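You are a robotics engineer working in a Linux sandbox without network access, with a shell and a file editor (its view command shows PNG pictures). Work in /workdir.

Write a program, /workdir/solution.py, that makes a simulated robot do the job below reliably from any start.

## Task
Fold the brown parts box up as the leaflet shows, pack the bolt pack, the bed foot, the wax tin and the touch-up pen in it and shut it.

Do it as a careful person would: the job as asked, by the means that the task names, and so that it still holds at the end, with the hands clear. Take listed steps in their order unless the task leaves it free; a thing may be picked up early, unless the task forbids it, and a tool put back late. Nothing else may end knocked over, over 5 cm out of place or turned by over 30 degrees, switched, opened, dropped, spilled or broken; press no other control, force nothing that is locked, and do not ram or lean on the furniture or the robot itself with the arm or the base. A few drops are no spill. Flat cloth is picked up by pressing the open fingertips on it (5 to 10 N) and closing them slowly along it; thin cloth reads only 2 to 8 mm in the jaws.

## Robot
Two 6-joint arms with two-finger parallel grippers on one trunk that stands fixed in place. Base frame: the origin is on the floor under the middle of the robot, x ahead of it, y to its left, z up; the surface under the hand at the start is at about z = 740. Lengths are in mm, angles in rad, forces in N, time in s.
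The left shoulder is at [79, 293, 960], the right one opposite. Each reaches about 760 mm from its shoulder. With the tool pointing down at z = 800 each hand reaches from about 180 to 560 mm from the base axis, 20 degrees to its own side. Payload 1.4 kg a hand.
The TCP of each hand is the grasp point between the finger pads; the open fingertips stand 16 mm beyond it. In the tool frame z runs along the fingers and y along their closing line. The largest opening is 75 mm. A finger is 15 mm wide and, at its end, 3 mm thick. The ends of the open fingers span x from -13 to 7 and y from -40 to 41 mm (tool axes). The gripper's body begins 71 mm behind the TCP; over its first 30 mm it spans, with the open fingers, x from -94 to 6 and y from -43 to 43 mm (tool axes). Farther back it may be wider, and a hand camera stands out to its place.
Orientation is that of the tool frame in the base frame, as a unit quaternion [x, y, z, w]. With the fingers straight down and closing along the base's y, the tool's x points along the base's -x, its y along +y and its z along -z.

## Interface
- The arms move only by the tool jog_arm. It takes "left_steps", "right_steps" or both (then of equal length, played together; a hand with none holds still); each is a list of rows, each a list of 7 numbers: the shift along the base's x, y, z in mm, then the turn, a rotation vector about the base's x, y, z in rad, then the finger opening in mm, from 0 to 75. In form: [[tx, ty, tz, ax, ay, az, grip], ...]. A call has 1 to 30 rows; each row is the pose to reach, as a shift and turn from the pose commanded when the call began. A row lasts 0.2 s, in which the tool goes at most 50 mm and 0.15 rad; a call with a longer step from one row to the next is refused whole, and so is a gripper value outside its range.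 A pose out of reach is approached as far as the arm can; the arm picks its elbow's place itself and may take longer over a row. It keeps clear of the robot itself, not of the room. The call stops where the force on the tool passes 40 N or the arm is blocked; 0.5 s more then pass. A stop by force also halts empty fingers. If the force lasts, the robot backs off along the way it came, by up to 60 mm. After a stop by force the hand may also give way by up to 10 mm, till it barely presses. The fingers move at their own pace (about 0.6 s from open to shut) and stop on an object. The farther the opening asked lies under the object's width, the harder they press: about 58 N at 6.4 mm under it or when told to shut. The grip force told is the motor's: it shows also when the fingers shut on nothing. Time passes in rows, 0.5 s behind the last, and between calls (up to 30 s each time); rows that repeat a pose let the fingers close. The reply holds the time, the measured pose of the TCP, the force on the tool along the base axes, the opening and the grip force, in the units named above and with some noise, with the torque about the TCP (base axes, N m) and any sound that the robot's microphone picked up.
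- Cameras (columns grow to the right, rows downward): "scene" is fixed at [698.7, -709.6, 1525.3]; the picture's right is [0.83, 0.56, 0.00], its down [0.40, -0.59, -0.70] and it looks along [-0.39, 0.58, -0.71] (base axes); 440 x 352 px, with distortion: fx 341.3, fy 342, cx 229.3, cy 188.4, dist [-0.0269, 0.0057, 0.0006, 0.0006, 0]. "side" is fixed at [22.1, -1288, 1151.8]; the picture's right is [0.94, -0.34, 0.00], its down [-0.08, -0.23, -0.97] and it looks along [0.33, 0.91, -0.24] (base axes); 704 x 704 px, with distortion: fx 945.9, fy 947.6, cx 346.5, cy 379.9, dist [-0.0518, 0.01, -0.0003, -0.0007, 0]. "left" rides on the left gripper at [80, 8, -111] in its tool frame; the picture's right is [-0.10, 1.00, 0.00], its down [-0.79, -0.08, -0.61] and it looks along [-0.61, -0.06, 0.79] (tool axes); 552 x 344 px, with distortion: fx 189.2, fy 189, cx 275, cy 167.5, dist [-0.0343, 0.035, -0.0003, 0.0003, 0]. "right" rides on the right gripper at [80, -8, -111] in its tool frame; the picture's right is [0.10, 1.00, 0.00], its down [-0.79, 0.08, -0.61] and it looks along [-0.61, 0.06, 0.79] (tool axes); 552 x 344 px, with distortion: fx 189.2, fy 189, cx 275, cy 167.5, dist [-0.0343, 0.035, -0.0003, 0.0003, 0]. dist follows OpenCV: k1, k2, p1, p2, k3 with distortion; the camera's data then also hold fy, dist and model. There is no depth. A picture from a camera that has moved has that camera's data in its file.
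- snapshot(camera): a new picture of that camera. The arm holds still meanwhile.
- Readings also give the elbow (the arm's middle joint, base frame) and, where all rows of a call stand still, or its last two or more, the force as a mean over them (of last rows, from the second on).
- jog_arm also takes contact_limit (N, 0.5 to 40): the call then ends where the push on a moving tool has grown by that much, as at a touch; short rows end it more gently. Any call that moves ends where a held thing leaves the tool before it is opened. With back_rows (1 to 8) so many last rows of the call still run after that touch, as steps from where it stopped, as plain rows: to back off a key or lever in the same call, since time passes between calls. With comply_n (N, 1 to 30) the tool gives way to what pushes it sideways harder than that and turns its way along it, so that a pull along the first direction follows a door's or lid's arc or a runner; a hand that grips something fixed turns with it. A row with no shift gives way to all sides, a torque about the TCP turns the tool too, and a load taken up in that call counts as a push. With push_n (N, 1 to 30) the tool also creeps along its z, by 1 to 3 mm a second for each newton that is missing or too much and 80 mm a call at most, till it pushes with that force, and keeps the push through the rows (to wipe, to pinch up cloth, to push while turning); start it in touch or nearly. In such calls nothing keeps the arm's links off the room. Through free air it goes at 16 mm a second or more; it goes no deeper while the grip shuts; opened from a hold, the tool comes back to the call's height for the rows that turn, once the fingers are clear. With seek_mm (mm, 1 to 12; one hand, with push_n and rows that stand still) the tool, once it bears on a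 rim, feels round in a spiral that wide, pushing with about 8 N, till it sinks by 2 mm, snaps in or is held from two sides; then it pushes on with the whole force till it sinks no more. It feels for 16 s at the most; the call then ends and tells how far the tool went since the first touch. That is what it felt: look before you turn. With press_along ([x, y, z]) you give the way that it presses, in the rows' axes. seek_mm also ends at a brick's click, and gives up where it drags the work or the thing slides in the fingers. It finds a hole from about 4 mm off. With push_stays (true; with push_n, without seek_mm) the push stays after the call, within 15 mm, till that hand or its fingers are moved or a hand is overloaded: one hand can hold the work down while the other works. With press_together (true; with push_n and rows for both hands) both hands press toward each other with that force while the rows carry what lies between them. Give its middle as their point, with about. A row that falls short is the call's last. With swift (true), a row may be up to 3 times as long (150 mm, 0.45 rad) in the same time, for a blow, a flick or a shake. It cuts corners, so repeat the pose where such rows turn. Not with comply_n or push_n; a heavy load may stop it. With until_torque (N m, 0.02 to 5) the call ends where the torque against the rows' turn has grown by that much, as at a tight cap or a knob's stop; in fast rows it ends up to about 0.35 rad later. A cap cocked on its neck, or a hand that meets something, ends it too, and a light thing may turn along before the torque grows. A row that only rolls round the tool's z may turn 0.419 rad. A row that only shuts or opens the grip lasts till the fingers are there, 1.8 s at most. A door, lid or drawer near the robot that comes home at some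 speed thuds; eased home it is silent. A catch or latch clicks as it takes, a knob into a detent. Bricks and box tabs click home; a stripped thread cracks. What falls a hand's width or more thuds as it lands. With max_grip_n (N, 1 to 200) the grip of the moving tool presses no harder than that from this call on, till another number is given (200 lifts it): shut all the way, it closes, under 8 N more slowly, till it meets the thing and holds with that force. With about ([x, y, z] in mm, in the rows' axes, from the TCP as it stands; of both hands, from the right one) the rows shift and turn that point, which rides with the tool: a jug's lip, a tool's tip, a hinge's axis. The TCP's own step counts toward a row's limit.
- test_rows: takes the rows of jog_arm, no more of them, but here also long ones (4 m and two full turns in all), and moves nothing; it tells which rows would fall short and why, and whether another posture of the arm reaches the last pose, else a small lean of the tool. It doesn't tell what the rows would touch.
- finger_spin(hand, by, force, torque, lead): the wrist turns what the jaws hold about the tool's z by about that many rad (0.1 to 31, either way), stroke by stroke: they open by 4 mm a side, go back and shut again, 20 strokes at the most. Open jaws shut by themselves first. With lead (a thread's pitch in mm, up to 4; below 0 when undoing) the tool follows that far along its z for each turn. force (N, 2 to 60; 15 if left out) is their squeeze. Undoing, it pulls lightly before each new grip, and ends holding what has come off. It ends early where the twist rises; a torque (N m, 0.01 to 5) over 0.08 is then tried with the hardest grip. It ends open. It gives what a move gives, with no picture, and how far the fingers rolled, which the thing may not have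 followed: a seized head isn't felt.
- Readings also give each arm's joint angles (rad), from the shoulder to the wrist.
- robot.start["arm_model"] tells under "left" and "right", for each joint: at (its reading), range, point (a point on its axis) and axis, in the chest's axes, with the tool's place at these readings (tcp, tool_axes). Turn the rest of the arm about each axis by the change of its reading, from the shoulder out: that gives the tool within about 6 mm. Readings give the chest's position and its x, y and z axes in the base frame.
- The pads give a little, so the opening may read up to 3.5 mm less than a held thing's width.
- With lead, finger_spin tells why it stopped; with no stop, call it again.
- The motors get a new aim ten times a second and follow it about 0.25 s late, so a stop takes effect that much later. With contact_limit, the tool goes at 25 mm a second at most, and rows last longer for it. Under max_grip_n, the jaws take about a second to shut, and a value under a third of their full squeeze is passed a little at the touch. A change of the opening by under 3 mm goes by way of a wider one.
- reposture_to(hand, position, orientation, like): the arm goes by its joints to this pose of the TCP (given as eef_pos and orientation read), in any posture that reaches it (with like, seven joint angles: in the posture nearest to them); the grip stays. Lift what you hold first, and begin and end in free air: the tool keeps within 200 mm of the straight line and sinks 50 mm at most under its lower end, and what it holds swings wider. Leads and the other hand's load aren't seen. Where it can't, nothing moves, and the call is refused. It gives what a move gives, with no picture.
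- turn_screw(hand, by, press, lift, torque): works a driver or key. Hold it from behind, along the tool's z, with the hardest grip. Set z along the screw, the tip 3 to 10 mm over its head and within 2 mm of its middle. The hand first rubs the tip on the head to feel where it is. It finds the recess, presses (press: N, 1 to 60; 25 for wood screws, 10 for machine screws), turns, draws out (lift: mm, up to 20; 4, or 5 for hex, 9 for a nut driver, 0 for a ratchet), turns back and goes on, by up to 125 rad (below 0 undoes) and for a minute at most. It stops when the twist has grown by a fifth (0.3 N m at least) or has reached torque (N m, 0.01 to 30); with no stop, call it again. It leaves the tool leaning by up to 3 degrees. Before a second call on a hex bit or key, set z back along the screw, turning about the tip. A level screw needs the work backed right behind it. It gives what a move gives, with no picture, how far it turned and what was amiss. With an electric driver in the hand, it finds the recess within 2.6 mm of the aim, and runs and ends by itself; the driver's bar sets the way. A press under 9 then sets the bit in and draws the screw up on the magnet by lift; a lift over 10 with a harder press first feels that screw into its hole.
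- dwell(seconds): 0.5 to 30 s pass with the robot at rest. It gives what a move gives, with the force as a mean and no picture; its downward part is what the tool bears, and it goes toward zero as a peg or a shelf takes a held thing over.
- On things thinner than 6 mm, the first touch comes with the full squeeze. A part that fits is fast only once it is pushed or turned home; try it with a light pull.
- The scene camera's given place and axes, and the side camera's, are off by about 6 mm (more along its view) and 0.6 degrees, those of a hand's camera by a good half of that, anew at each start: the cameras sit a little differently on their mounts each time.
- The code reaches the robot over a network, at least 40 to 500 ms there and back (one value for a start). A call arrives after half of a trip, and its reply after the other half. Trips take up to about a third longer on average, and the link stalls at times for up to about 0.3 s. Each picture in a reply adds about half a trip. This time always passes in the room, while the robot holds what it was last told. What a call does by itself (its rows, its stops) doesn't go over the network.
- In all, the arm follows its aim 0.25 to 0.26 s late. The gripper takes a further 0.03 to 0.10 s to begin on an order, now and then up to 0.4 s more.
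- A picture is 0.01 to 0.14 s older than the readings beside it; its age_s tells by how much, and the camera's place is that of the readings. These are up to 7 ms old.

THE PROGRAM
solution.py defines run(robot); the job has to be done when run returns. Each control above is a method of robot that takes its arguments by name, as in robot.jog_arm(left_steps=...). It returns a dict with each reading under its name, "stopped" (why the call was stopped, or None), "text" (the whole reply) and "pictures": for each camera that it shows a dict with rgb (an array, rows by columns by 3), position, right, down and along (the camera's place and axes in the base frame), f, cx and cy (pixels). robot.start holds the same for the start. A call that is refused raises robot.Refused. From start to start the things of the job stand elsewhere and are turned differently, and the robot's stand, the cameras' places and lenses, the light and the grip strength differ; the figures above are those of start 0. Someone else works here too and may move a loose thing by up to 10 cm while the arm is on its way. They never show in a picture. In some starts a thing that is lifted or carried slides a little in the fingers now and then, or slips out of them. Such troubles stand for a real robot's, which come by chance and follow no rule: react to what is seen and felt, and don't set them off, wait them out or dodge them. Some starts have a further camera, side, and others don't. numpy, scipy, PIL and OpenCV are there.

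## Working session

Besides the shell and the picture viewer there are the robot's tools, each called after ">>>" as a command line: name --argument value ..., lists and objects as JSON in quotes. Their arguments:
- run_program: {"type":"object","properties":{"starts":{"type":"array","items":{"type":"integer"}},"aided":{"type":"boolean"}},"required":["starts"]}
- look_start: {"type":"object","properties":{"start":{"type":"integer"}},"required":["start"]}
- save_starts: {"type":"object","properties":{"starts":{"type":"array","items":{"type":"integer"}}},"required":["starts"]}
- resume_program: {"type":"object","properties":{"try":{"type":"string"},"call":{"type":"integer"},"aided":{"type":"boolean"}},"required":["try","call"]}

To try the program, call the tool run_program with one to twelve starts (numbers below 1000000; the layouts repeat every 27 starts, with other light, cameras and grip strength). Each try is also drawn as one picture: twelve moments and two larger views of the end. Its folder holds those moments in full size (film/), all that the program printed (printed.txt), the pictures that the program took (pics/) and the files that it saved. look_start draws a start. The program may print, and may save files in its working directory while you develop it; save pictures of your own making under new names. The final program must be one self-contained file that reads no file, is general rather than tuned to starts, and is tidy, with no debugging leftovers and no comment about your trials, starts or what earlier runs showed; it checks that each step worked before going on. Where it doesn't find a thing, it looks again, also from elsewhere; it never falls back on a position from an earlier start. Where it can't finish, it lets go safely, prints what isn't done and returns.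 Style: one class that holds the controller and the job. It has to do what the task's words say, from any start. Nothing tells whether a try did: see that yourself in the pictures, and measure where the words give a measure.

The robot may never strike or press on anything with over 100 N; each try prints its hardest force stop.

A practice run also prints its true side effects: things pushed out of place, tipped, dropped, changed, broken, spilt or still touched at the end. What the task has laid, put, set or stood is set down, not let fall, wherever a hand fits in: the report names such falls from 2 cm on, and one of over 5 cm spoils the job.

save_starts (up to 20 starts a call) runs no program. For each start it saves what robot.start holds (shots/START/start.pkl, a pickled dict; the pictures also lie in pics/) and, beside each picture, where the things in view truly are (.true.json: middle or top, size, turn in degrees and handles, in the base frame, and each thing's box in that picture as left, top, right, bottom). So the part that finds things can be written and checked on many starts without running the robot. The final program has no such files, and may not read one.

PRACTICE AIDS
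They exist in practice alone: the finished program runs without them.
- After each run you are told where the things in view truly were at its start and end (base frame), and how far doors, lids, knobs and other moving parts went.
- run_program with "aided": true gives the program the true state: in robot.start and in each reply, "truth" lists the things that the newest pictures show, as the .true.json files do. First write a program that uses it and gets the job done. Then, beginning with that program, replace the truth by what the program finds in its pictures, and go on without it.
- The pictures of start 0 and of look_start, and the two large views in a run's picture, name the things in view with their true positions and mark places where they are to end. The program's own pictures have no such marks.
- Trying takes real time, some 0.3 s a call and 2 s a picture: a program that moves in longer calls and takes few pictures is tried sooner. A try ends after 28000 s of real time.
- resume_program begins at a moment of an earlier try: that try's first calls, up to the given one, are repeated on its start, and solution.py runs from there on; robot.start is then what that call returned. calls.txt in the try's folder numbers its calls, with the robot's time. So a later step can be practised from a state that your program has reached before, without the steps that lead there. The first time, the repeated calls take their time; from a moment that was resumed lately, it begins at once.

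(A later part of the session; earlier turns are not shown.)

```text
truly, at the start (base frame, mm): brown parts box middle [319.0, -80.0, 741.0], turned 0.0 degrees; bolt pack middle [261.0, -455.0, 751.0], turned -179.0 degrees; brown parts box inside top [319.0, -79.0, 743.0], turned 0.0 degrees; bed foot middle [555.0, -230.0, 751.0], turned -174.0 degrees; wax tin middle [555.0, 91.0, 750.0], turned -40.0 degrees; touch-up pen middle [295.0, 347.0, 749.0], turned 89.0 degrees; brown parts box inner wall middle [320.0, -260.0, 741.0], turned to 0.0 degrees (shut 90.0, open 0.0); brown parts box wall top middle [320.0, -232.0, 741.0], turned to -0.0 degrees (shut 90.0, open 0.0); brown parts box front wall middle [320.0, -203.0, 741.0], turned to -0.0 degrees (shut 90.0, open 0.0); brown parts box left front ear middle [203.0, -203.0, 741.0], turned to -0.0 degrees (shut 90.0, open 0.0); brown parts box back wall middle [318.0, 42.0, 741.0], turned to -0.0 degrees (shut 90.0, open 0.0); brown parts box lid middle [318.0, 159.0, 741.0], turned to 0.0 degrees (shut 90.0, open 0.0); brown parts box right front ear middle [437.0, -202.0, 741.0], turned to -0.0 degrees (shut 90.0, open 0.0); brown parts box right lid wing middle [425.0, 163.0, 741.0], turned to 0.0 degrees (shut 90.0, open 0.0); brown parts box left lid wing middle [211.0, 162.0, 741.0], turned to 0.0 degrees (shut 90.0, open 0.0); brown parts box right back ear middle [435.0, 42.0, 741.0], turned to 0.0 degrees (shut 90.0, open 0.0)
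truly, at the end (base frame, mm): brown parts box inside top [386.0, -16.0, 743.0], turned 2.0 degrees; brown parts box wall top middle [389.0, -111.0, 793.0], turned to 77.1 degrees (shut 90.0, open 0.0); brown parts box front wall middle [389.0, -114.0, 767.0], turned to 89.6 degrees (shut 90.0, open 0.0); brown parts box inner wall middle [389.0, -107.0, 769.0], turned to 101.9 degrees (shut 90.0, open 0.0); brown parts box lid flap middle [389.0, -104.0, 765.0], turned to 89.0 degrees (shut 90.0, open 0.0); brown parts box back wall middle [383.0, 79.0, 767.0], turned to 90.5 degrees (shut 90.0, open 0.0); brown parts box lid middle [386.0, -13.0, 789.0], turned to 91.6 degrees (shut 90.0, open 0.0); brown parts box left lid wing middle [299.0, -18.0, 769.0], turned to 88.0 degrees (shut 90.0, open 0.0); brown parts box left side middle [295.0, -20.0, 767.0], turned to 89.5 degrees (shut 90.0, open 0.0); brown parts box right lid wing middle [474.0, -13.0, 769.0], turned to 88.0 degrees (shut 90.0, open 0.0); brown parts box right side middle [478.0, -14.0, 767.0], turned to 89.5 degrees (shut 90.0, open 0.0); leaflet middle [741.0, -152.0, 873.0], turned -91.0 degrees
truly, parts that move: brown parts box inner wall turns from 90 (shut) to 0 (open) degrees: 0 at the start, 0 to 110.4 on the way, 101.9 at the end; brown parts box wall top turns from 90 (shut) to 0 (open) degrees: -0 at the start, -0 to 92.1 on the way, 77.1 at the end; brown parts box front wall turns from 90 (shut) to 0 (open) degrees: -0 at the start, -17.4 to 90.5 on the way, 89.6 at the end; brown parts box left front ear turns from 90 (shut) to 0 (open) degrees: -0 at the start, -24.2 to 137.3 on the way, 89.6 at the end; brown parts box back wall turns from 90 (shut) to 0 (open) degrees: -0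 at the start, -2.8 to 90.5 on the way, 90.5 at the end; brown parts box lid turns from 90 (shut) to 0 (open) degrees: 0 at the start, -5.2 to 91.6 on the way, 91.6 at the end; brown parts box right front ear turns from 90 (shut) to 0 (open) degrees: -0 at the start, -43 to 137.5 on the way, 89.6 at the end; brown parts box right lid wing turns from 90 (shut) to 0 (open) degrees: 0 at the start, 0 to 144.5 on the way, 88 at the end
Trouble in putting the wax tin aside: the wax tin has moved.

start 315: the program ran to its end; ended at 1730 s after 949 calls; force stops 0; side effects: none; picture: runs/090_start315/film.png
truly, at the start (base frame, mm): brown parts box middle [396.0, -133.0, 741.0], turned -25.0 degrees; bolt pack middle [665.0, -348.0, 751.0], turned -105.0 degrees; brown parts box inside top [397.0, -132.0, 743.0], turned -25.0 degrees; bed foot middle [546.0, -393.0, 751.0], turned 45.0 degrees; wax tin middle [514.0, 372.0, 750.0], turned 107.0 degrees; touch-up pen middle [422.0, 273.0, 749.0], turned 99.0 degrees; brown parts box left back ear middle [342.0, 27.0, 741.0], turned to 0.0 degrees (shut 90.0, open 0.0); brown parts box left lid wing middle [403.0, 132.0, 741.0], turned to 0.0 degrees (shut 90.0, open 0.0); brown parts box back wall middle [448.0, -23.0, 741.0], turned to -0.0 degrees (shut 90.0, open 0.0); brown parts box lid middle [498.0, 83.0, 741.0], turned to 0.0 degrees (shut 90.0, open 0.0); brown parts box left side middle [290.0, -83.0, 741.0], turned to 0.0 degrees (shut 90.0, open 0.0); brown parts box lid flap middle [546.0, 185.0, 741.0], turned to 0.0 degrees (shut 90.0, open 0.0); brown parts box inner wall middle [319.0, -295.0, 741.0], turned to 0.0 degrees (shut 90.0, open 0.0); brown parts box right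 lid wing middle [596.0, 41.0, 741.0], turned to 0.0 degrees (shut 90.0, open 0.0); brown parts box right back ear middle [554.0, -73.0, 741.0], turned to 0.0 degrees (shut 90.0, open 0.0); brown parts box wall top middle [331.0, -270.0, 741.0], turned to -0.0 degrees (shut 90.0, open 0.0)
truly, at the end (base frame, mm): brown parts box middle [398.0, -17.0, 741.0], turned 4.0 degrees; brown parts box wall top middle [404.0, -110.0, 793.0], turned to 80.1 degrees (shut 90.0, open 0.0); brown parts box front wall middle [404.0, -113.0, 767.0], turned to 89.5 degrees (shut 90.0, open 0.0); brown parts box inner wall middle [404.0, -106.0, 769.0], turned to 98.9 degrees (shut 90.0, open 0.0); brown parts box back wall middle [392.0, 79.0, 767.0], turned to 90.5 degrees (shut 90.0, open 0.0); brown parts box lid middle [398.0, -12.0, 789.0], turned to 91.6 degrees (shut 90.0, open 0.0); brown parts box left lid wing middle [311.0, -21.0, 769.0], turned to 88.0 degrees (shut 90.0, open 0.0); brown parts box left side middle [307.0, -23.0, 767.0], turned to 89.5 degrees (shut 90.0, open 0.0); brown parts box right lid wing middle [486.0, -10.0, 769.0], turned to 88.0 degrees (shut 90.0, open 0.0); brown parts box right side middle [490.0, -11.0, 767.0], turned to 89.5 degrees (shut 90.0, open 0.0)
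truly, parts that move: brown parts box left back ear turns from 90 (shut) to 0 (open) degrees: 0 at the start, -25 to 149.2 on the way, 90 at the end; brown parts box left lid wing turns from 90 (shut) to 0 (open) degrees: 0 at the start, 0 to 143.1 on the way, 88 at the end; brown parts box back wall turns from 90 (shut) to 0 (open) degrees: -0 at the start, -2.9 to 90.5 on the way, 90.5 at the end; brown parts box lid turns from 90 (shut) to 0 (open) degrees: 0 at the start, -5.3 to 91.6 on the way, 91.6 at the end; brown parts box left side turns from 90 (shut) to 0 (open) degrees: 0 at the start, -0.1 to 146.5 on the way, 89.5 at the end; brown parts box lid flap turns from 90 (shut) to 0 (open) degrees: 0 at the start, 0 to 143.5 on the way, 88.7 at the end; brown parts box inner wall turns from 90 (shut) to 0 (open) degrees: 0 at the start, 0 to 110.9 on the way, 98.9 at the end; brown parts box right lid wing turns from 90 (shut) to 0 (open) degrees: 0 at the start, 0 to 143.8 on the way, 88 at the end

start 317: the program ran to its end; ended at 1765 s after 861 calls; force stops 0; side effects: none; picture: runs/090_start317/film.png
truly, at the start (base frame, mm): brown parts box middle [390.0, 10.0, 741.0], turned -5.0 degrees; bolt pack middle [640.0, -359.0, 751.0], turned 83.0 degrees; brown parts box inside top [390.0, 12.0, 743.0], turned -5.0 degrees; bed foot middle [376.0, -290.0, 751.0], turned -102.0 degrees; wax tin middle [506.0, 474.0, 750.0], turned -141.0 degrees; touch-up pen middle [358.0, 450.0, 749.0], turned 121.0 degrees; brown parts box left front ear middle [263.0, -102.0, 741.0], turned to -0.0 degrees (shut 90.0, open 0.0); brown parts box left side middle [273.0, 20.0, 741.0], turned to 0.0 degrees (shut 90.0, open 0.0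); brown parts box left back ear middle [283.0, 141.0, 741.0], turned to 0.0 degrees (shut 90.0, open 0.0); brown parts box front wall middle [380.0, -112.0, 741.0], turned to -0.0 degrees (shut 90.0, open 0.0); brown parts box left lid wing middle [303.0, 261.0, 741.0], turned to 0.0 degrees (shut 90.0, open 0.0); brown parts box back wall middle [400.0, 132.0, 741.0], turned to -0.0 degrees (shut 90.0, open 0.0); brown parts box wall top middle [377.0, -141.0, 741.0], turned to -0.0 degrees (shut 90.0, open 0.0); brown parts box inner wall middle [375.0, -169.0, 741.0], turned to 0.0 degrees (shut 90.0, open 0.0); brown parts box lid middle [410.0, 248.0, 741.0], turned to 0.0 degrees (shut 90.0, open 0.0); brown parts box right back ear middle [517.0, 122.0, 741.0], turned to 0.0 degrees (shut 90.0, open 0.0)
truly, at the end (base frame, mm): brown parts box middle [387.0, -25.0, 741.0], turned 4.0 degrees; brown parts box wall top middle [394.0, -118.0, 793.0], turned to 80.8 degrees (shut 90.0, open 0.0); brown parts box front wall middle [394.0, -121.0, 767.0], turned to 89.5 degrees (shut 90.0, open 0.0); brown parts box inner wall middle [393.0, -114.0, 768.0], turned to 98.3 degrees (shut 90.0, open 0.0); brown parts box back wall middle [381.0, 72.0, 767.0], turned to 90.5 degrees (shut 90.0, open 0.0); brown parts box lid middle [387.0, -20.0, 789.0], turned to 91.6 degrees (shut 90.0, open 0.0); brown parts box left lid wing middle [300.0, -28.0, 769.0], turned to 88.0 degrees (shut 90.0, open 0.0); brown parts box left side middle [296.0, -31.0, 767.0], turned to 89.5 degrees (shut 90.0, open 0.0); brown parts box right lid wing middle [475.0, -17.0, 769.0], turned to 88.0 degrees (shut 90.0, open 0.0); brown parts box right side middle [479.0, -19.0, 767.0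], turned to 89.5 degrees (shut 90.0, open 0.0)
truly, parts that move: brown parts box left front ear turns from 90 (shut) to 0 (open) degrees: -0 at the start, -27.9 to 137.2 on the way, 89.6 at the end; brown parts box left side turns from 90 (shut) to 0 (open) degrees: 0 at the start, -0.2 to 147.2 on the way, 89.5 at the end; brown parts box left back ear turns from 90 (shut) to 0 (open) degrees: 0 at the start, -27.1 to 150 on the way, 90 at the end; brown parts box front wall turns from 90 (shut) to 0 (open) degrees: -0 at the start, -1.9 to 90.5 on the way, 89.5 at the end; brown parts box left lid wing turns from 90 (shut) to 0 (open) degrees: 0 at the start, 0 to 142.5 on the way, 88 at the end; brown parts box back wall turns from 90 (shut) to 0 (open) degrees: -0 at the start, -4 to 90.5 on the way, 90.5 at the end; brown parts box wall top turns from 90 (shut) to 0 (open) degrees: -0 at the start, -0 to 97.7 on the way, 80.8 at the end; brown parts box inner wall turns from 90 (shut) to 0 (open) degrees: 0 at the start, 0 to 109.9 on the way, 98.3 at the end

start 318: the program ran to its end; ended at 1544 s after 890 calls; force stops 0; side effects: none; picture: runs/090_start318/film.png
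truly, at the start (base frame, mm): brown parts box middle [406.0, -161.0, 741.0], turned 13.0 degrees; bolt pack middle [598.0, -382.0, 751.0], turned -116.0 degrees; brown parts box inside top [406.0, -159.0, 743.0], turned 13.0 degrees; bed foot middle [464.0, -422.0, 751.0], turned 81.0 degrees; wax tin middle [578.0, 293.0, 750.0], turned -156.0 degrees; touch-up pen middle [339.0, 332.0, 749.0], turned 105.0 degrees; brown parts box lid middle [350.0, 72.0, 741.0], turned to 0.0 degrees (shut 90.0, open 0.0); brown parts box left lid wing middle [246.0, 50.0, 741.0], turned to 0.0 degrees (shut 90.0, open 0.0); brown parts box lid flap middle [324.0, 181.0, 741.0], turned to 0.0 degrees (shut 90.0, open 0.0); brown parts box right lid wing middle [454.0, 100.0, 741.0], turned to 0.0 degrees (shut 90.0, open 0.0); brown parts box back wall middle [378.0, -42.0, 741.0], turned to -0.0 degrees (shut 90.0, open 0.0); brown parts box left back ear middle [264.0, -70.0, 741.0], turned to 0.0 degrees (shut 90.0, open 0.0); brown parts box right back ear middle [492.0, -15.0, 741.0], turned to 0.0 degrees (shut 90.0, open 0.0); brown parts box left front ear middle [321.0, -307.0, 741.0], turned to -0.0 degrees (shut 90.0, open 0.0); brown parts box left side middle [292.0, -188.0, 741.0], turned to 0.0 degrees (shut 90.0, open 0.0); brown parts box inner wall middle [448.0, -335.0, 741.0], turned to 0.0 degrees (shut 90.0, open 0.0)
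truly, at the end (base frame, mm): brown parts box middle [389.0, -19.0, 741.0], turned 1.0 degrees; brown parts box wall top middle [390.0, -113.0, 793.0], turned to 79.9 degrees (shut 90.0, open 0.0); brown parts box front wall middle [390.0, -116.0, 767.0], turned to 89.5 degrees (shut 90.0, open 0.0); brown parts box inner wall middle [390.0, -109.0, 769.0], turned to 99.2 degrees (shut 90.0, open 0.0); brown parts box back wall middle [388.0, 77.0, 767.0], turned to 90.5 degrees (shut 90.0, open 0.0); brown parts box lid middle [389.0, -15.0, 789.0], turned to 91.6 degrees (shut 90.0, open 0.0); brown parts box left lid wing middle [301.0, -18.0, 769.0], turned to 88.0 degrees (shut 90.0, open 0.0); brown parts box left side middle [297.0, -20.0, 767.0], turned to 89.5 degrees (shut 90.0, open 0.0); brown parts box right lid wing middle [477.0, -17.0, 769.0], turned to 88.0 degrees (shut 90.0, open 0.0); brown parts box right side middle [481.0, -18.0, 767.0], turned to 89.5 degrees (shut 90.0, open 0.0); leaflet middle [722.0, -89.0, 873.0], turned -92.0 degrees
truly, parts that move: brown parts box lid turns from 90 (shut) to 0 (open) degrees: 0 at the start, -4.8 to 91.6 on the way, 91.6 at the end; brown parts box left lid wing turns from 90 (shut) to 0 (open) degrees: 0 at the start, 0 to 145.5 on the way, 88 at the end; brown parts box lid flap turns from 90 (shut) to 0 (open) degrees: 0 at the start, 0 to 142.6 on the way, 88.7 at the end; brown parts box right lid wing turns from 90 (shut) to 0 (open) degrees: 0 at the start, 0 to 144.1 on the way, 88 at the end; brown parts box back wall turns from 90 (shut) to 0 (open) degrees: -0 at the start, -2.9 to 90.5 on the way, 90.5 at the end; brown parts box left back ear turns from 90 (shut) to 0 (open) degrees: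 0 at the start, -22.8 to 149.9 on the way, 90 at the end; brown parts box right back ear turns from 90 (shut) to 0 (open) degrees: 0 at the start, -40.6 to 153.8 on the way, 90.8 at the end; brown parts box left front ear turns from 90 (shut) to 0 (open) degrees: -0 at the start, -24.3 to 137.7 on the way, 89.6 at the end
Trouble in putting the wax tin aside: the wax tin has moved.

start 319: the program ran to its end; ended at 1699 s after 911 calls; force stops 0; side effects: none; picture: runs/090_start319/film.png
truly, at the start (base frame, mm): brown parts box middle [415.0, 0.0, 741.0], turned 18.0 degrees; bolt pack middle [598.0, -339.0, 751.0], turned -12.0 degrees; brown parts box inside top [414.0, 1.0, 743.0], turned 18.0 degrees; bed foot middle [352.0, -385.0, 751.0], turned 106.0 degrees; wax tin middle [612.0, 327.0, 750.0], turned -178.0 degrees; touch-up pen middle [479.0, 389.0, 749.0], turned 105.0 degrees; brown parts box lid middle [339.0, 227.0, 741.0], turned to 0.0 degrees (shut 90.0, open 0.0); brown parts box back wall middle [376.0, 116.0, 741.0], turned to -0.0 degrees (shut 90.0, open 0.0); brown parts box left lid wing middle [236.0, 196.0, 741.0], turned to 0.0 degrees (shut 90.0, open 0.0); brown parts box right lid wing middle [439.0, 264.0, 741.0], turned to 0.0 degrees (shut 90.0, open 0.0); brown parts box left back ear middle [265.0, 78.0, 741.0], turned to 0.0 degrees (shut 90.0, open 0.0); brown parts box right back ear middle [487.0, 152.0, 741.0], turned to 0.0 degrees (shut 90.0, open 0.0); brown parts box lid flap middle [303.0, 334.0, 741.0], turned to 0.0 degrees (shut 90.0, open 0.0); brown parts box left front ear middle [342.0, -153.0, 741.0], turned to -0.0 degrees (shut 90.0, open 0.0); brown parts box left side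 middle [303.0, -37.0, 741.0], turned to 0.0 degrees (shut 90.0, open 0.0); brown parts box front wall middle [453.0, -116.0, 741.0], turned to -0.0 degrees (shut 90.0, open 0.0)
truly, at the end (base frame, mm): brown parts box middle [390.0, -27.0, 741.0], turned 2.0 degrees; brown parts box wall top middle [394.0, -120.0, 793.0], turned to 81.2 degrees (shut 90.0, open 0.0); brown parts box front wall middle [394.0, -123.0, 767.0], turned to 89.5 degrees (shut 90.0, open 0.0); brown parts box inner wall middle [394.0, -116.0, 768.0], turned to 97.9 degrees (shut 90.0, open 0.0); brown parts box back wall middle [386.0, 70.0, 767.0], turned to 90.5 degrees (shut 90.0, open 0.0); brown parts box lid middle [390.0, -22.0, 789.0], turned to 91.6 degrees (shut 90.0, open 0.0); brown parts box left lid wing middle [302.0, -29.0, 769.0], turned to 88.0 degrees (shut 90.0, open 0.0); brown parts box left side middle [298.0, -31.0, 767.0], turned to 89.5 degrees (shut 90.0, open 0.0); brown parts box right lid wing middle [478.0, -21.0, 769.0], turned to 88.0 degrees (shut 90.0, open 0.0); brown parts box right side middle [482.0, -23.0, 767.0], turned to 89.5 degrees (shut 90.0, open 0.0)
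truly, parts that move: brown parts box lid turns from 90 (shut) to 0 (open) degrees: 0 at the start, -5.1 to 91.6 on the way, 91.6 at the end; brown parts box back wall turns from 90 (shut) to 0 (open) degrees: -0 at the start, -2.8 to 90.5 on the way, 90.5 at the end; brown parts box left lid wing turns from 90 (shut) to 0 (open) degrees: 0 at the start, 0 to 143.9 on the way, 88 at the end; brown parts box right lid wing turns from 90 (shut) to 0 (open) degrees: 0 at the start, 0 to 143.8 on the way, 88 at the end; brown parts box left back ear turns from 90 (shut) to 0 (open) degrees: 0 at the start, -24.7 to 149.9 on the way, 90 at the end; brown parts box right back ear turns from 90 (shut) to 0 (open) degrees: 0 at the start, -40.2 to 152.9 on the way, 90.3 at the end; brown parts box lid flap turns from 90 (shut) to 0 (open) degrees: 0 at the start, 0 to 145.3 on the way, 88.7 at the end; brown parts box left front ear turns from 90 (shut) to 0 (open) degrees: -0 at the start, -26.1 to 136.9 on the way, 89.6 at the end
Trouble in folding the side+: the left hand cannot reach far enough.

start 320: the program ran to its end; ended at 1514 s after 889 calls; force stops 0; side effects: none; picture: runs/090_start320/film.png
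truly, at the start (base frame, mm): brown parts box middle [507.0, -58.0, 741.0], turned 2.0 degrees; bolt pack middle [515.0, -434.0, 751.0], turned -30.0 degrees; brown parts box inside top [506.0, -56.0, 743.0], turned 2.0 degrees; bed foot middle [378.0, -322.0, 751.0], turned 94.0 degrees; wax tin middle [778.0, 404.0, 750.0], turned -121.0 degrees; touch-up pen middle [455.0, 452.0, 749.0], turned 62.0 degrees; brown parts box left front ear middle [395.0, -185.0, 741.0], turned to -0.0 degrees (shut 90.0, open 0.0); brown parts box left side middle [389.0, -63.0, 741.0], turned to 0.0 degrees (shut 90.0, open 0.0); brown parts box front wall middle [512.0, -180.0, 741.0], turned to -0.0 degrees (shut 90.0, open 0.0); brown parts box wall top middle [513.0, -209.0, 741.0], turned to -0.0 degrees (shut 90.0, open 0.0); brown parts box inner wall middle [514.0, -237.0, 741.0], turned to 0.0 degrees (shut 90.0, open 0.0); brown parts box left back ear middle [384.0, 59.0, 741.0], turned to 0.0 degrees (shut 90.0, open 0.0); brown parts box right front ear middle [629.0, -175.0, 741.0], turned to -0.0 degrees (shut 90.0, open 0.0); brown parts box back wall middle [501.0, 64.0, 741.0], turned to -0.0 degrees (shut 90.0, open 0.0); brown parts box right side middle [624.0, -53.0, 741.0], turned to 0.0 degrees (shut 90.0, open 0.0); brown parts box lid flap middle [492.0, 294.0, 741.0], turned to 0.0 degrees (shut 90.0, open 0.0)
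truly, at the end (base frame, mm): brown parts box middle [388.0, -20.0, 741.0], turned 3.0 degrees; brown parts box wall top middle [394.0, -114.0, 793.0], turned to 80.0 degrees (shut 90.0, open 0.0); brown parts box front wall middle [394.0, -117.0, 767.0], turned to 89.5 degrees (shut 90.0, open 0.0); brown parts box inner wall middle [394.0, -110.0, 769.0], turned to 99.1 degrees (shut 90.0, open 0.0); brown parts box back wall middle [382.0, 76.0, 767.0], turned to 90.5 degrees (shut 90.0, open 0.0); brown parts box lid middle [388.0, -16.0, 789.0], turned to 91.6 degrees (shut 90.0, open 0.0); brown parts box left lid wing middle [301.0, -24.0, 769.0], turned to 88.0 degrees (shut 90.0, open 0.0); brown parts box left side middle [297.0, -26.0, 767.0], turned to 89.5 degrees (shut 90.0, open 0.0); brown parts box right side middle [480.0, -15.0, 767.0], turned to 89.5 degrees (shut 90.0, open 0.0)
truly, parts that move: brown parts box left front ear turns from 90 (shut) to 0 (open) degrees: -0 at the start, -27.3 to 137.5 on the way, 89.6 at the end; brown parts box left side turns from 90 (shut) to 0 (open) degrees: 0 at the start, -0.1 to 146.5 on the way, 89.5 at the end; brown parts box front wall turns from 90 (shut) to 0 (open) degrees: -0 at the start, -3.7 to 90.5 on the way, 89.5 at the end; brown parts box wall top turns from 90 (shut) to 0 (open) degrees: -0 at the start, -0 to 103.7 on the way, 80 at the end; brown parts box inner wall turns from 90 (shut) to 0 (open) degrees: 0 at the start, 0 to 111.1 on the way, 99.1 at the end; brown parts box left back ear turns from 90 (shut) to 0 (open) degrees: 0 at the start, -25 to 150.4 on the way, 90 at the end; brown parts box right front ear turns from 90 (shut) to 0 (open) degrees: -0 at the start, -43.6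 to 134.9 on the way, 89.6 at the end; brown parts box back wall turns from 90 (shut) to 0 (open) degrees: -0 at the start, -2.8 to 90.5 on the way, 90.5 at the end

start 321: the program ran to its end; ended at 1572 s after 870 calls; force stops 0; side effects: none; picture: runs/090_start321/film.png
truly, at the start (base frame, mm): brown parts box middle [506.0, -40.0, 741.0], turned 11.0 degrees; bolt pack middle [646.0, -363.0, 751.0], turned -176.0 degrees; brown parts box inside top [506.0, -38.0, 743.0], turned 11.0 degrees; bed foot middle [547.0, -297.0, 751.0], turned -75.0 degrees; wax tin middle [628.0, 372.0, 750.0], turned -31.0 degrees; touch-up pen middle [401.0, 402.0, 749.0], turned 121.0 degrees; brown parts box lid flap middle [442.0, 306.0, 741.0], turned to 0.0 degrees (shut 90.0, open 0.0); brown parts box left lid wing middle [357.0, 179.0, 741.0], turned to 0.0 degrees (shut 90.0, open 0.0); brown parts box lid middle [462.0, 195.0, 741.0], turned to 0.0 degrees (shut 90.0, open 0.0); brown parts box left front ear middle [414.0, -182.0, 741.0], turned to -0.0 degrees (shut 90.0, open 0.0); brown parts box right lid wing middle [567.0, 218.0, 741.0], turned to 0.0 degrees (shut 90.0, open 0.0)
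truly, at the end (base frame, mm): brown parts box middle [395.0, -24.0, 741.0], turned 1.0 degrees; brown parts box wall top middle [397.0, -117.0, 793.0], turned to 82.2 degrees (shut 90.0, open 0.0); brown parts box front wall middle [397.0, -121.0, 767.0], turned to 89.5 degrees (shut 90.0, open 0.0); brown parts box inner wall middle [397.0, -114.0, 768.0], turned to 96.9 degrees (shut 90.0, open 0.0); brown parts box back wall middle [393.0, 72.0, 767.0], turned to 90.5 degrees (shut 90.0, open 0.0); brown parts box lid middle [395.0, -19.0, 789.0], turned to 91.6 degrees (shut 90.0, open 0.0); brown parts box left lid wing middle [307.0, -24.0, 769.0], turned to 88.0 degrees (shut 90.0, open 0.0); brown parts box left side middle [303.0, -26.0, 767.0], turned to 89.5 degrees (shut 90.0, open 0.0); brown parts box right lid wing middle [482.0, -20.0, 769.0], turned to 88.0 degrees (shut 90.0, open 0.0); brown parts box right side middle [486.0, -22.0, 767.0], turned to 89.5 degrees (shut 90.0, open 0.0)
truly, parts that move: brown parts box lid flap turns from 90 (shut) to 0 (open) degrees: 0 at the start, 0 to 144.5 on the way, 88.7 at the end; brown parts box left lid wing turns from 90 (shut) to 0 (open) degrees: 0 at the start, 0 to 144.4 on the way, 88 at the end; brown parts box lid turns from 90 (shut) to 0 (open) degrees: 0 at the start, -3.6 to 91.6 on the way, 91.6 at the end; brown parts box left front ear turns from 90 (shut) to 0 (open) degrees: -0 at the start, -25.4 to 137.7 on the way, 89.6 at the end; brown parts box right lid wing turns from 90 (shut) to 0 (open) degrees: 0 at the start, 0 to 144.3 on the way, 88 at the end; brown parts box inner wall turns from 90 (shut) to 0 (open) degrees: 0 at the start, 0 to 101.2 on the way, 96.9 at the end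; brown parts box wall top turns from 90 (shut) to 0 (open) degrees: -0 at the start, -0 to 97.4 on the way, 82.2 at the end; brown parts box left side turns from 90 (shut) to 0 (open) degrees: 0 at the start, -0.1 to 145.8 on the way, 89.5 at the end
Trouble in folding the wing+: the left hand cannot reach far enough.

start 322: the program ran to its end; ended at 1802 s after 1088 calls; force stops 0; side effects: none; picture: runs/090_start322/film.png
truly, at the start (base frame, mm): brown parts box middle [538.0, -177.0, 741.0], turned 15.0 degrees; bolt pack middle [634.0, -533.0, 751.0], turned 111.0 degrees; brown parts box inside top [537.0, -175.0, 743.0], turned 15.0 degrees; bed foot middle [366.0, -356.0, 751.0], turned -28.0 degrees; wax tin middle [551.0, 286.0, 750.0], turned 28.0 degrees; touch-up pen middle [531.0, 354.0, 749.0], turned 91.0 degrees; brown parts box left side middle [425.0, -208.0, 741.0], turned to 0.0 degrees (shut 90.0, open 0.0); brown parts box left back ear middle [393.0, -90.0, 741.0], turned to 0.0 degrees (shut 90.0, open 0.0); brown parts box left front ear middle [458.0, -326.0, 741.0], turned to -0.0 degrees (shut 90.0, open 0.0); brown parts box back wall middle [505.0, -59.0, 741.0], turned to -0.0 degrees (shut 90.0, open 0.0); brown parts box left lid wing middle [370.0, 29.0, 741.0], turned to 0.0 degrees (shut 90.0, open 0.0); brown parts box front wall middle [570.0, -294.0, 741.0], turned to -0.0 degrees (shut 90.0, open 0.0); brown parts box wall top middle [578.0, -322.0, 741.0], turned to -0.0 degrees (shut 90.0, open 0.0); brown parts box inner wall middle [586.0, -350.0, 741.0], turned to 0.0 degrees (shut 90.0, open 0.0); brown parts box lid flap middle [444.0, 162.0, 741.0], turned to 0.0 degrees (shut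 90.0, open 0.0); brown parts box lid middle [474.0, 54.0, 741.0], turned to 0.0 degrees (shut 90.0, open 0.0)
truly, at the end (base frame, mm): brown parts box middle [394.0, -34.0, 741.0], turned 5.0 degrees; brown parts box wall top middle [403.0, -127.0, 793.0], turned to 80.1 degrees (shut 90.0, open 0.0); brown parts box front wall middle [403.0, -131.0, 767.0], turned to 89.5 degrees (shut 90.0, open 0.0); brown parts box inner wall middle [403.0, -123.0, 769.0], turned to 98.9 degrees (shut 90.0, open 0.0); brown parts box back wall middle [385.0, 62.0, 767.0], turned to 90.5 degrees (shut 90.0, open 0.0); brown parts box lid middle [394.0, -30.0, 789.0], turned to 91.6 degrees (shut 90.0, open 0.0); brown parts box left lid wing middle [307.0, -40.0, 769.0], turned to 88.0 degrees (shut 90.0, open 0.0); brown parts box left side middle [303.0, -43.0, 767.0], turned to 89.5 degrees (shut 90.0, open 0.0); brown parts box right side middle [486.0, -26.0, 767.0], turned to 89.5 degrees (shut 90.0, open 0.0)
truly, parts that move: brown parts box left side turns from 90 (shut) to 0 (open) degrees: 0 at the start, -0.2 to 146.8 on the way, 89.5 at the end; brown parts box left back ear turns from 90 (shut) to 0 (open) degrees: 0 at the start, -26 to 149.7 on the way, 90 at the end; brown parts box left front ear turns from 90 (shut) to 0 (open) degrees: -0 at the start, -26.9 to 137.6 on the way, 89.6 at the end; brown parts box back wall turns from 90 (shut) to 0 (open) degrees: -0 at the start, -2.8 to 90.5 on the way, 90.5 at the end; brown parts box left lid wing turns from 90 (shut) to 0 (open) degrees: 0 at the start, 0 to 145.9 on the way, 88 at the end; brown parts box front wall turns from 90 (shut) to 0 (open) degrees: -0 at the start, -4.2 to 90.5 on the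 way, 89.5 at the end; brown parts box wall top turns from 90 (shut) to 0 (open) degrees: -0 at the start, -0 to 97.2 on the way, 80.1 at the end; brown parts box inner wall turns from 90 (shut) to 0 (open) degrees: 0 at the start, 0 to 110.1 on the way, 98.9 at the end
Trouble in packing the bed foot: the bed foot is no longer where it was.
Trouble in packing the bed foot: the bed foot is no longer where it was.
Trouble in packing the bed foot: the bed foot is no longer where it was.
Trouble in packing the bed foot: an item slipped from the fingers.
Trouble in packing the wax tin: an item slipped from the fingers.

start 323: the program ran to its end; ended at 1640 s after 966 calls; force stops 0; side effects: none; picture: runs/090_start323/film.png
truly, at the start (base frame, mm): brown parts box middle [379.0, 116.0, 741.0], turned 162.0 degrees; bolt pack middle [659.0, -207.0, 751.0], turned 8.0 degrees; brown parts box inside top [379.0, 114.0, 743.0], turned 162.0 degrees; bed foot middle [482.0, -290.0, 751.0], turned -94.0 degrees; wax tin middle [345.0, 539.0, 750.0], turned 41.0 degrees; touch-up pen middle [382.0, 400.0, 749.0], turned 122.0 degrees; brown parts box right front ear middle [306.0, 269.0, 741.0], turned to -0.0 degrees (shut 90.0, open 0.0); brown parts box lid flap middle [271.0, -219.0, 741.0], turned to 0.0 degrees (shut 90.0, open 0.0); brown parts box right side middle [268.0, 152.0, 741.0], turned to 0.0 degrees (shut 90.0, open 0.0); brown parts box front wall middle [417.0, 232.0, 741.0], turned to -0.0 degrees (shut 90.0, open 0.0); brown parts box wall top middle [426.0, 260.0, 741.0], turned to -0.0 degrees (shut 90.0, open 0.0); brown parts box inner wall middle [434.0, 287.0, 741.0], turned to 0.0 degrees (shut 90.0, open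 0.0); brown parts box left lid wing middle [407.0, -148.0, 741.0], turned to 0.0 degrees (shut 90.0, open 0.0); brown parts box left front ear middle [528.0, 197.0, 741.0], turned to -0.0 degrees (shut 90.0, open 0.0); brown parts box right back ear middle [231.0, 36.0, 741.0], turned to 0.0 degrees (shut 90.0, open 0.0); brown parts box lid middle [306.0, -112.0, 741.0], turned to 0.0 degrees (shut 90.0, open 0.0)
truly, at the end (base frame, mm): brown parts box inside top [394.0, 15.0, 743.0], turned 178.0 degrees; brown parts box wall top middle [397.0, 110.0, 793.0], turned to 79.3 degrees (shut 90.0, open 0.0); brown parts box front wall middle [397.0, 113.0, 767.0], turned to 89.5 degrees (shut 90.0, open 0.0); brown parts box inner wall middle [397.0, 106.0, 769.0], turned to 99.8 degrees (shut 90.0, open 0.0); brown parts box back wall middle [390.0, -80.0, 767.0], turned to 90.5 degrees (shut 90.0, open 0.0); brown parts box lid middle [394.0, 12.0, 789.0], turned to 91.6 degrees (shut 90.0, open 0.0); brown parts box right lid wing middle [306.0, 18.0, 769.0], turned to 88.0 degrees (shut 90.0, open 0.0); brown parts box right side middle [302.0, 20.0, 767.0], turned to 89.5 degrees (shut 90.0, open 0.0); brown parts box left lid wing middle [481.0, 12.0, 769.0], turned to 88.0 degrees (shut 90.0, open 0.0); brown parts box left side middle [485.0, 14.0, 767.0], turned to 89.5 degrees (shut 90.0, open 0.0); leaflet middle [662.0, 163.0, 873.0], turned -83.0 degrees
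truly, parts that move: brown parts box right front ear turns from 90 (shut) to 0 (open) degrees: -0 at the start, -26.6 to 137.5 on the way, 89.6 at the end; brown parts box lid flap turns from 90 (shut) to 0 (open) degrees: 0 at the start, 0 to 142.5 on the way, 88.8 at the end; brown parts box right side turns from 90 (shut) to 0 (open) degrees: 0 at the start, -0.2 to 146.6 on the way, 89.5 at the end; brown parts box front wall turns from 90 (shut) to 0 (open) degrees: -0 at the start, -2.6 to 90.5 on the way, 89.5 at the end; brown parts box wall top turns from 90 (shut) to 0 (open) degrees: -0 at the start, -0 to 101.5 on the way, 79.3 at the end; brown parts box inner wall turns from 90 (shut) to 0 (open) degrees: 0 at the start, 0 to 111.8 on the way, 99.8 at the end; brown parts box left lid wing turns from 90 (shut) to 0 (open) degrees: 0 at the start, 0 to 143.9 on the way, 88 at the end; brown parts box left front ear turns from 90 (shut) to 0 (open) degrees: -0 at the start, -41.7 to 129.3 on the way, 89.6 at the end
Trouble in lifting the front ear+: no hand can reach the front ear+.
Trouble in folding the side+: the right hand cannot reach far enough.
```

View /workdir/runs/090_start322/film.png

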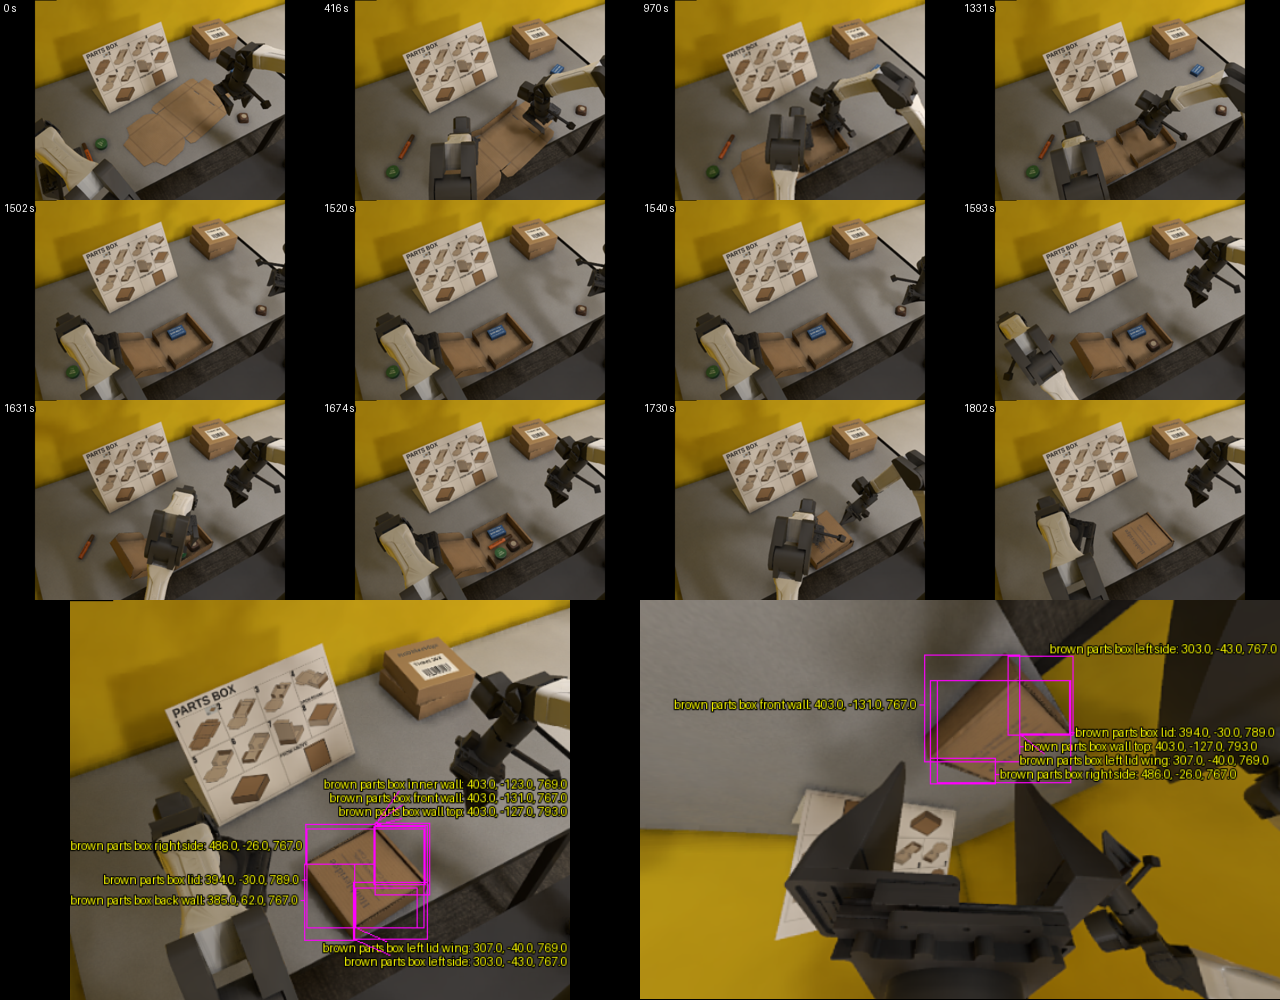

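```bash
cd /workdir; cat cl.py pn.py; ls runs/090_start322/pics | tail -60 | grep png | tr '\n' ' '; grep -n "def " solution.py | sed -n 75,220p
```

```text
# cl.py 86.229 from to : calls with picture numbers
import sys,glob,os,json
r,s=sys.argv[1].split('.'); d=f'/workdir/runs/{int(r):03d}_start{s}'
P=sorted((int(os.path.basename(f).split('_')[0]),os.path.basename(f)[:-4].split('_')[1]) for f in glob.glob(d+'/pics/*.png'))
P=[p for p in P if p[0]>0]; i=0; o=[]
for l in open(d+'/calls.txt'):
    w=l.split()
    if not w[0].isdigit(): continue
    n=int(w[0]); t=''
    if w[3]=='snapshot': t=f'{P[i][1][:2]}{P[i][0]}'; i+=1
    elif w[3]=='dwell': t=f'DWELL@{n}'
    else: t='.' if w[3]=='jog_arm' else w[3]
    if int(sys.argv[2])<=n<=int(sys.argv[3]): o.append(t)
print(' '.join(o).replace(' .','.'))
# pn.py 86.221:893,914 (picture numbers) -> v/a.png
import sys,glob,cv2,numpy as np
ims=[]
for a in sys.argv[1:]:
    run,ns=a.split(':'); r,s=run.split('.')
    for n in ns.split(','):
        f=glob.glob(f'/workdir/runs/{int(r):03d}_start{s}/pics/{int(n):03d}_*.png')[0]; im=cv2.imread(f)
        if 'side' in f: im=im[200:544,100:652]
        if 'scene' in f: im=cv2.resize(im[60:232,70:346],(552,344),interpolation=cv2.INTER_CUBIC)
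        im=im.copy(); cv2.putText(im,f'{run} {n}',(5,20),0,.6,(0,0,255),2); ims.append(im)
c=min(3,len(ims))
while len(ims)%c: ims.append(0*ims[0])
cv2.imwrite('/workdir/v/a.png',np.vstack([np.hstack(ims[i:i+c]) for i in range(0,len(ims),c)]))
944_right.png 947_right.png 963_scene.png 964_side.png 965_left.png 966_right.png 967_scene.png 968_side.png 969_left.png 970_right.png 971_scene.png 972_side.png 973_left.png 974_right.png 975_scene.png 976_side.png 977_left.png 978_right.png 982_left.png 989_scene.png 990_side.png 991_left.png 992_right.png 993_scene.png 994_side.png 995_left.png 996_right.png 997_scene.png 998_side.png 999_left.png 646:    def outline(T):
673:def sightings(view, name, level=TABLE):
689:        def pose(x):
692:        def misfit(x):
699:        def light(points):
708:def best_sighting(views, name, level=TABLE, expected=None):
734:    def __init__(self, robot):
754:    def note(self, reply):
758:    def wait(self, seconds):
761:    def read(self, h):
764:    def opening(self, h):
767:    def corrected(self, h, T, sign=1):
771:    def at(self, h):
774:    def maps(self, box=None, **angles):
778:    def supposing(self, box, **angles):
789:    def look(self, *cameras):
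809:    def camera_pose(self, view, flaws, play=0):
813:    def fit(self, views, shift=8, turn=3, lift=0, learn=False, **loose):
827:        def state(x):
831:        def camera(x, i):
873:    def move(self, paths, grip=None, speed=20, spin=0.1, hold=0, squeeze=200):
879:        def leg(start, goal):
910:    def anchor(self, h):
918:    def row(self, h, T, grip):
922:    def fingers(self, h, opening):
926:    def settle(self, h, goal, within=1.5, tries=3):
935:    def enter(self, h, goal, last):
941:    def leaflet_gap(self, balls):
945:    def clearance(self, balls, but=None):
955:    def box_clearance(self, box):
958:    def room(self, h, T, opening, maps, other):
972:    def travel(self, h, goal, opening=None, maps=None):
985:        def poses(stops):
989:        def clear(path):
996:        def ways():
1022:    def front_hand(self):
1027:    def lid_hand(self):
1030:    def search_box(self, views, guess, turns):
1050:    def gaze(self, h, lean, camera, target, distance=170):
1056:    def rest(self, h, clear_of=(), only_if_needed=False, via=None):
1076:    def rest_both(self):
1081:    def survey(self):
1105:    def find_bounds(self, views):
1112:    def agreement(self, views, **angles):
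1122:    def looseness(self, names=()):
1128:    def update(self, views, names=(), lift=0):
1149:    def glance(self, *names, lift=0):
1152:    def observe(self, *names):
1168:    def confirm(self, h):
1179:    def near_box(self, T):
1182:    def sight(self, name, views):
1191:    def find_item(self, name):
1209:    def approach(self, h, goal, opening, then=()):
1214:    def reach(self, h, goal, opening):
1225:    def astride(self, name, style, roll, out=0, up=0, back=0, box=None):
1238:    def loaded(self, h, T, place, force, moment=(0, 0, 0)):
1242:    def crease(self, name, along=0):
1248:    def margin(self, h, T, opening, maps, force, touched=(), other=None):
1265:    def workable(self, *stand):
1268:    def stance(self, h, liked, stands, beside=(), alone=False):
1288:    def styles(self, name, hands=HANDS):
1295:    def ranked(self, name, fits, high, hands=HANDS):
1306:    def pry(self, name):
1314:        def fits(style, roll):
1320:        def pose(roll, opening, behind, force=0, twist=0, drag=0.15):
1342:    def around(self, name, style, roll, shut=0):
1352:    def can_pinch(self, name, style, roll):
1356:    def pinch(self, name, style, roll):
1370:    def held(self, name, style, roll, box=None):
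1374:    def can_hold(self, name, style, roll, box=None, press=1, back=0):
1378:    def tipped(self, name, tilt):
1387:    def plan_hand_over(self, name, handle, options):
1391:        def holders(tilt):
1416:    def hand_over(self, name, options):
1449:    def bend(self, name, limit=152):
1473:    def pin(self, h, spot, lean=(0, -0.5), camera=(-1, 0), press=PRESS, beside=(), make_way=True):
1488:    def unpin(self, h):
1492:    def touching(self, name, R, spot, panel):
1500:    def fingertip(self, h, place, lean=(0.25, -0.3), camera=(-1, 0.6)):
1505:    def slide(self, goal):
1516:        def riding(box, h, R, back):
1519:        def tips(box, back=0):
1522:        def pressed(a, b, share):
1554:    def turn_ear(self, name, h, goal=138):
1560:        def maps(angle, first=False):
1563:        def fits(grasp, angle, first=False):
1594:    def sharpen(self, name):
1601:        def fits(style, roll):
1606:        def pose(roll, opening, press=0, twist=0, behind=back):
1627:    def front_maps(self, front, curl):
1631:    def lift_front(self, h):
1636:        def pose(front, push=0):
1651:    def crease_top(self, h):
1655:        def pose(front, top, load=0):
1672:    def roll_over(self, h):
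1676:        def raising(front, opening=75):
1684:        def rolling(front, curl):
1725:    def press_home(self):
1742:    def lock_front(self, h):
1753:    def spread_sides(self):
1757:        def way(name, R):
1777:    def hold_front(self, grasp):
1787:    def front_grasp(self, along, leans, tilts=(0,)):
1798:    def on_lid(self, R, spot, box, back, lid, push=0, off=0):
1805:    def raise_back(self):
1811:        def tipped(T, tilt):
1814:        def stand(R, tilt, *state):
1841:    def stand_by(self, h, states):
1850:    def shut(self):
1854:        def stand(R, back, lid, *push):
1857:        def pushing(back, lid, force, off=0):
1861:        def push_through(*steps):
1898:    def guide_wing(self, lowered):
1902:        def stand(R, lid, wing, off=0):
1907:        def holding(lid):
1918:    def feel_lid(self):
1926:    def tuck(self, pushing, push):
1930:        def finger(y, z, force=0):
1954:    def grasps(self, name, start, goals):
1958:        def margin(h, T, spread):
1964:        def reaches(h, T):
1984:    def hover(self, T):
1988:    def close_look(self, name, h):
2003:    def carry(self, name, h, grasp, goal):
2005:        def above(T):
2008:        def set_down(T):
2040:    def draw_near(self, name):
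2048:        def hold(short, pitch, roll):
2057:        def has_room(style):
2079:    def blank_gap(self, name, T):
2086:    def free_places(self, name):
2099:    def take_to(self, name, goals):
2113:    def is_inside(self, name):
2117:    def pack(self, name):
2130:    def put_aside(self, name):
2136:    def clear_table(self):
2146:    def draw_back(self, h):
2157:    def let_go(self):
2161:    def achieve(self, what, done, step, *args, watch=None, tries=5):
2181:    def make_room(self, step, *args):
2183:        def works(box):
2202:    def work_pose(self, x, y, turn, behind, inset, far_side=90):
2214:    def move_box(self, goal, within=16):
2216:        def there():
2222:    def bend_to(self, what, names, enough, step, *args, tries=5):
2227:    def turn_ears(self, turns, enough, h, spot):
```

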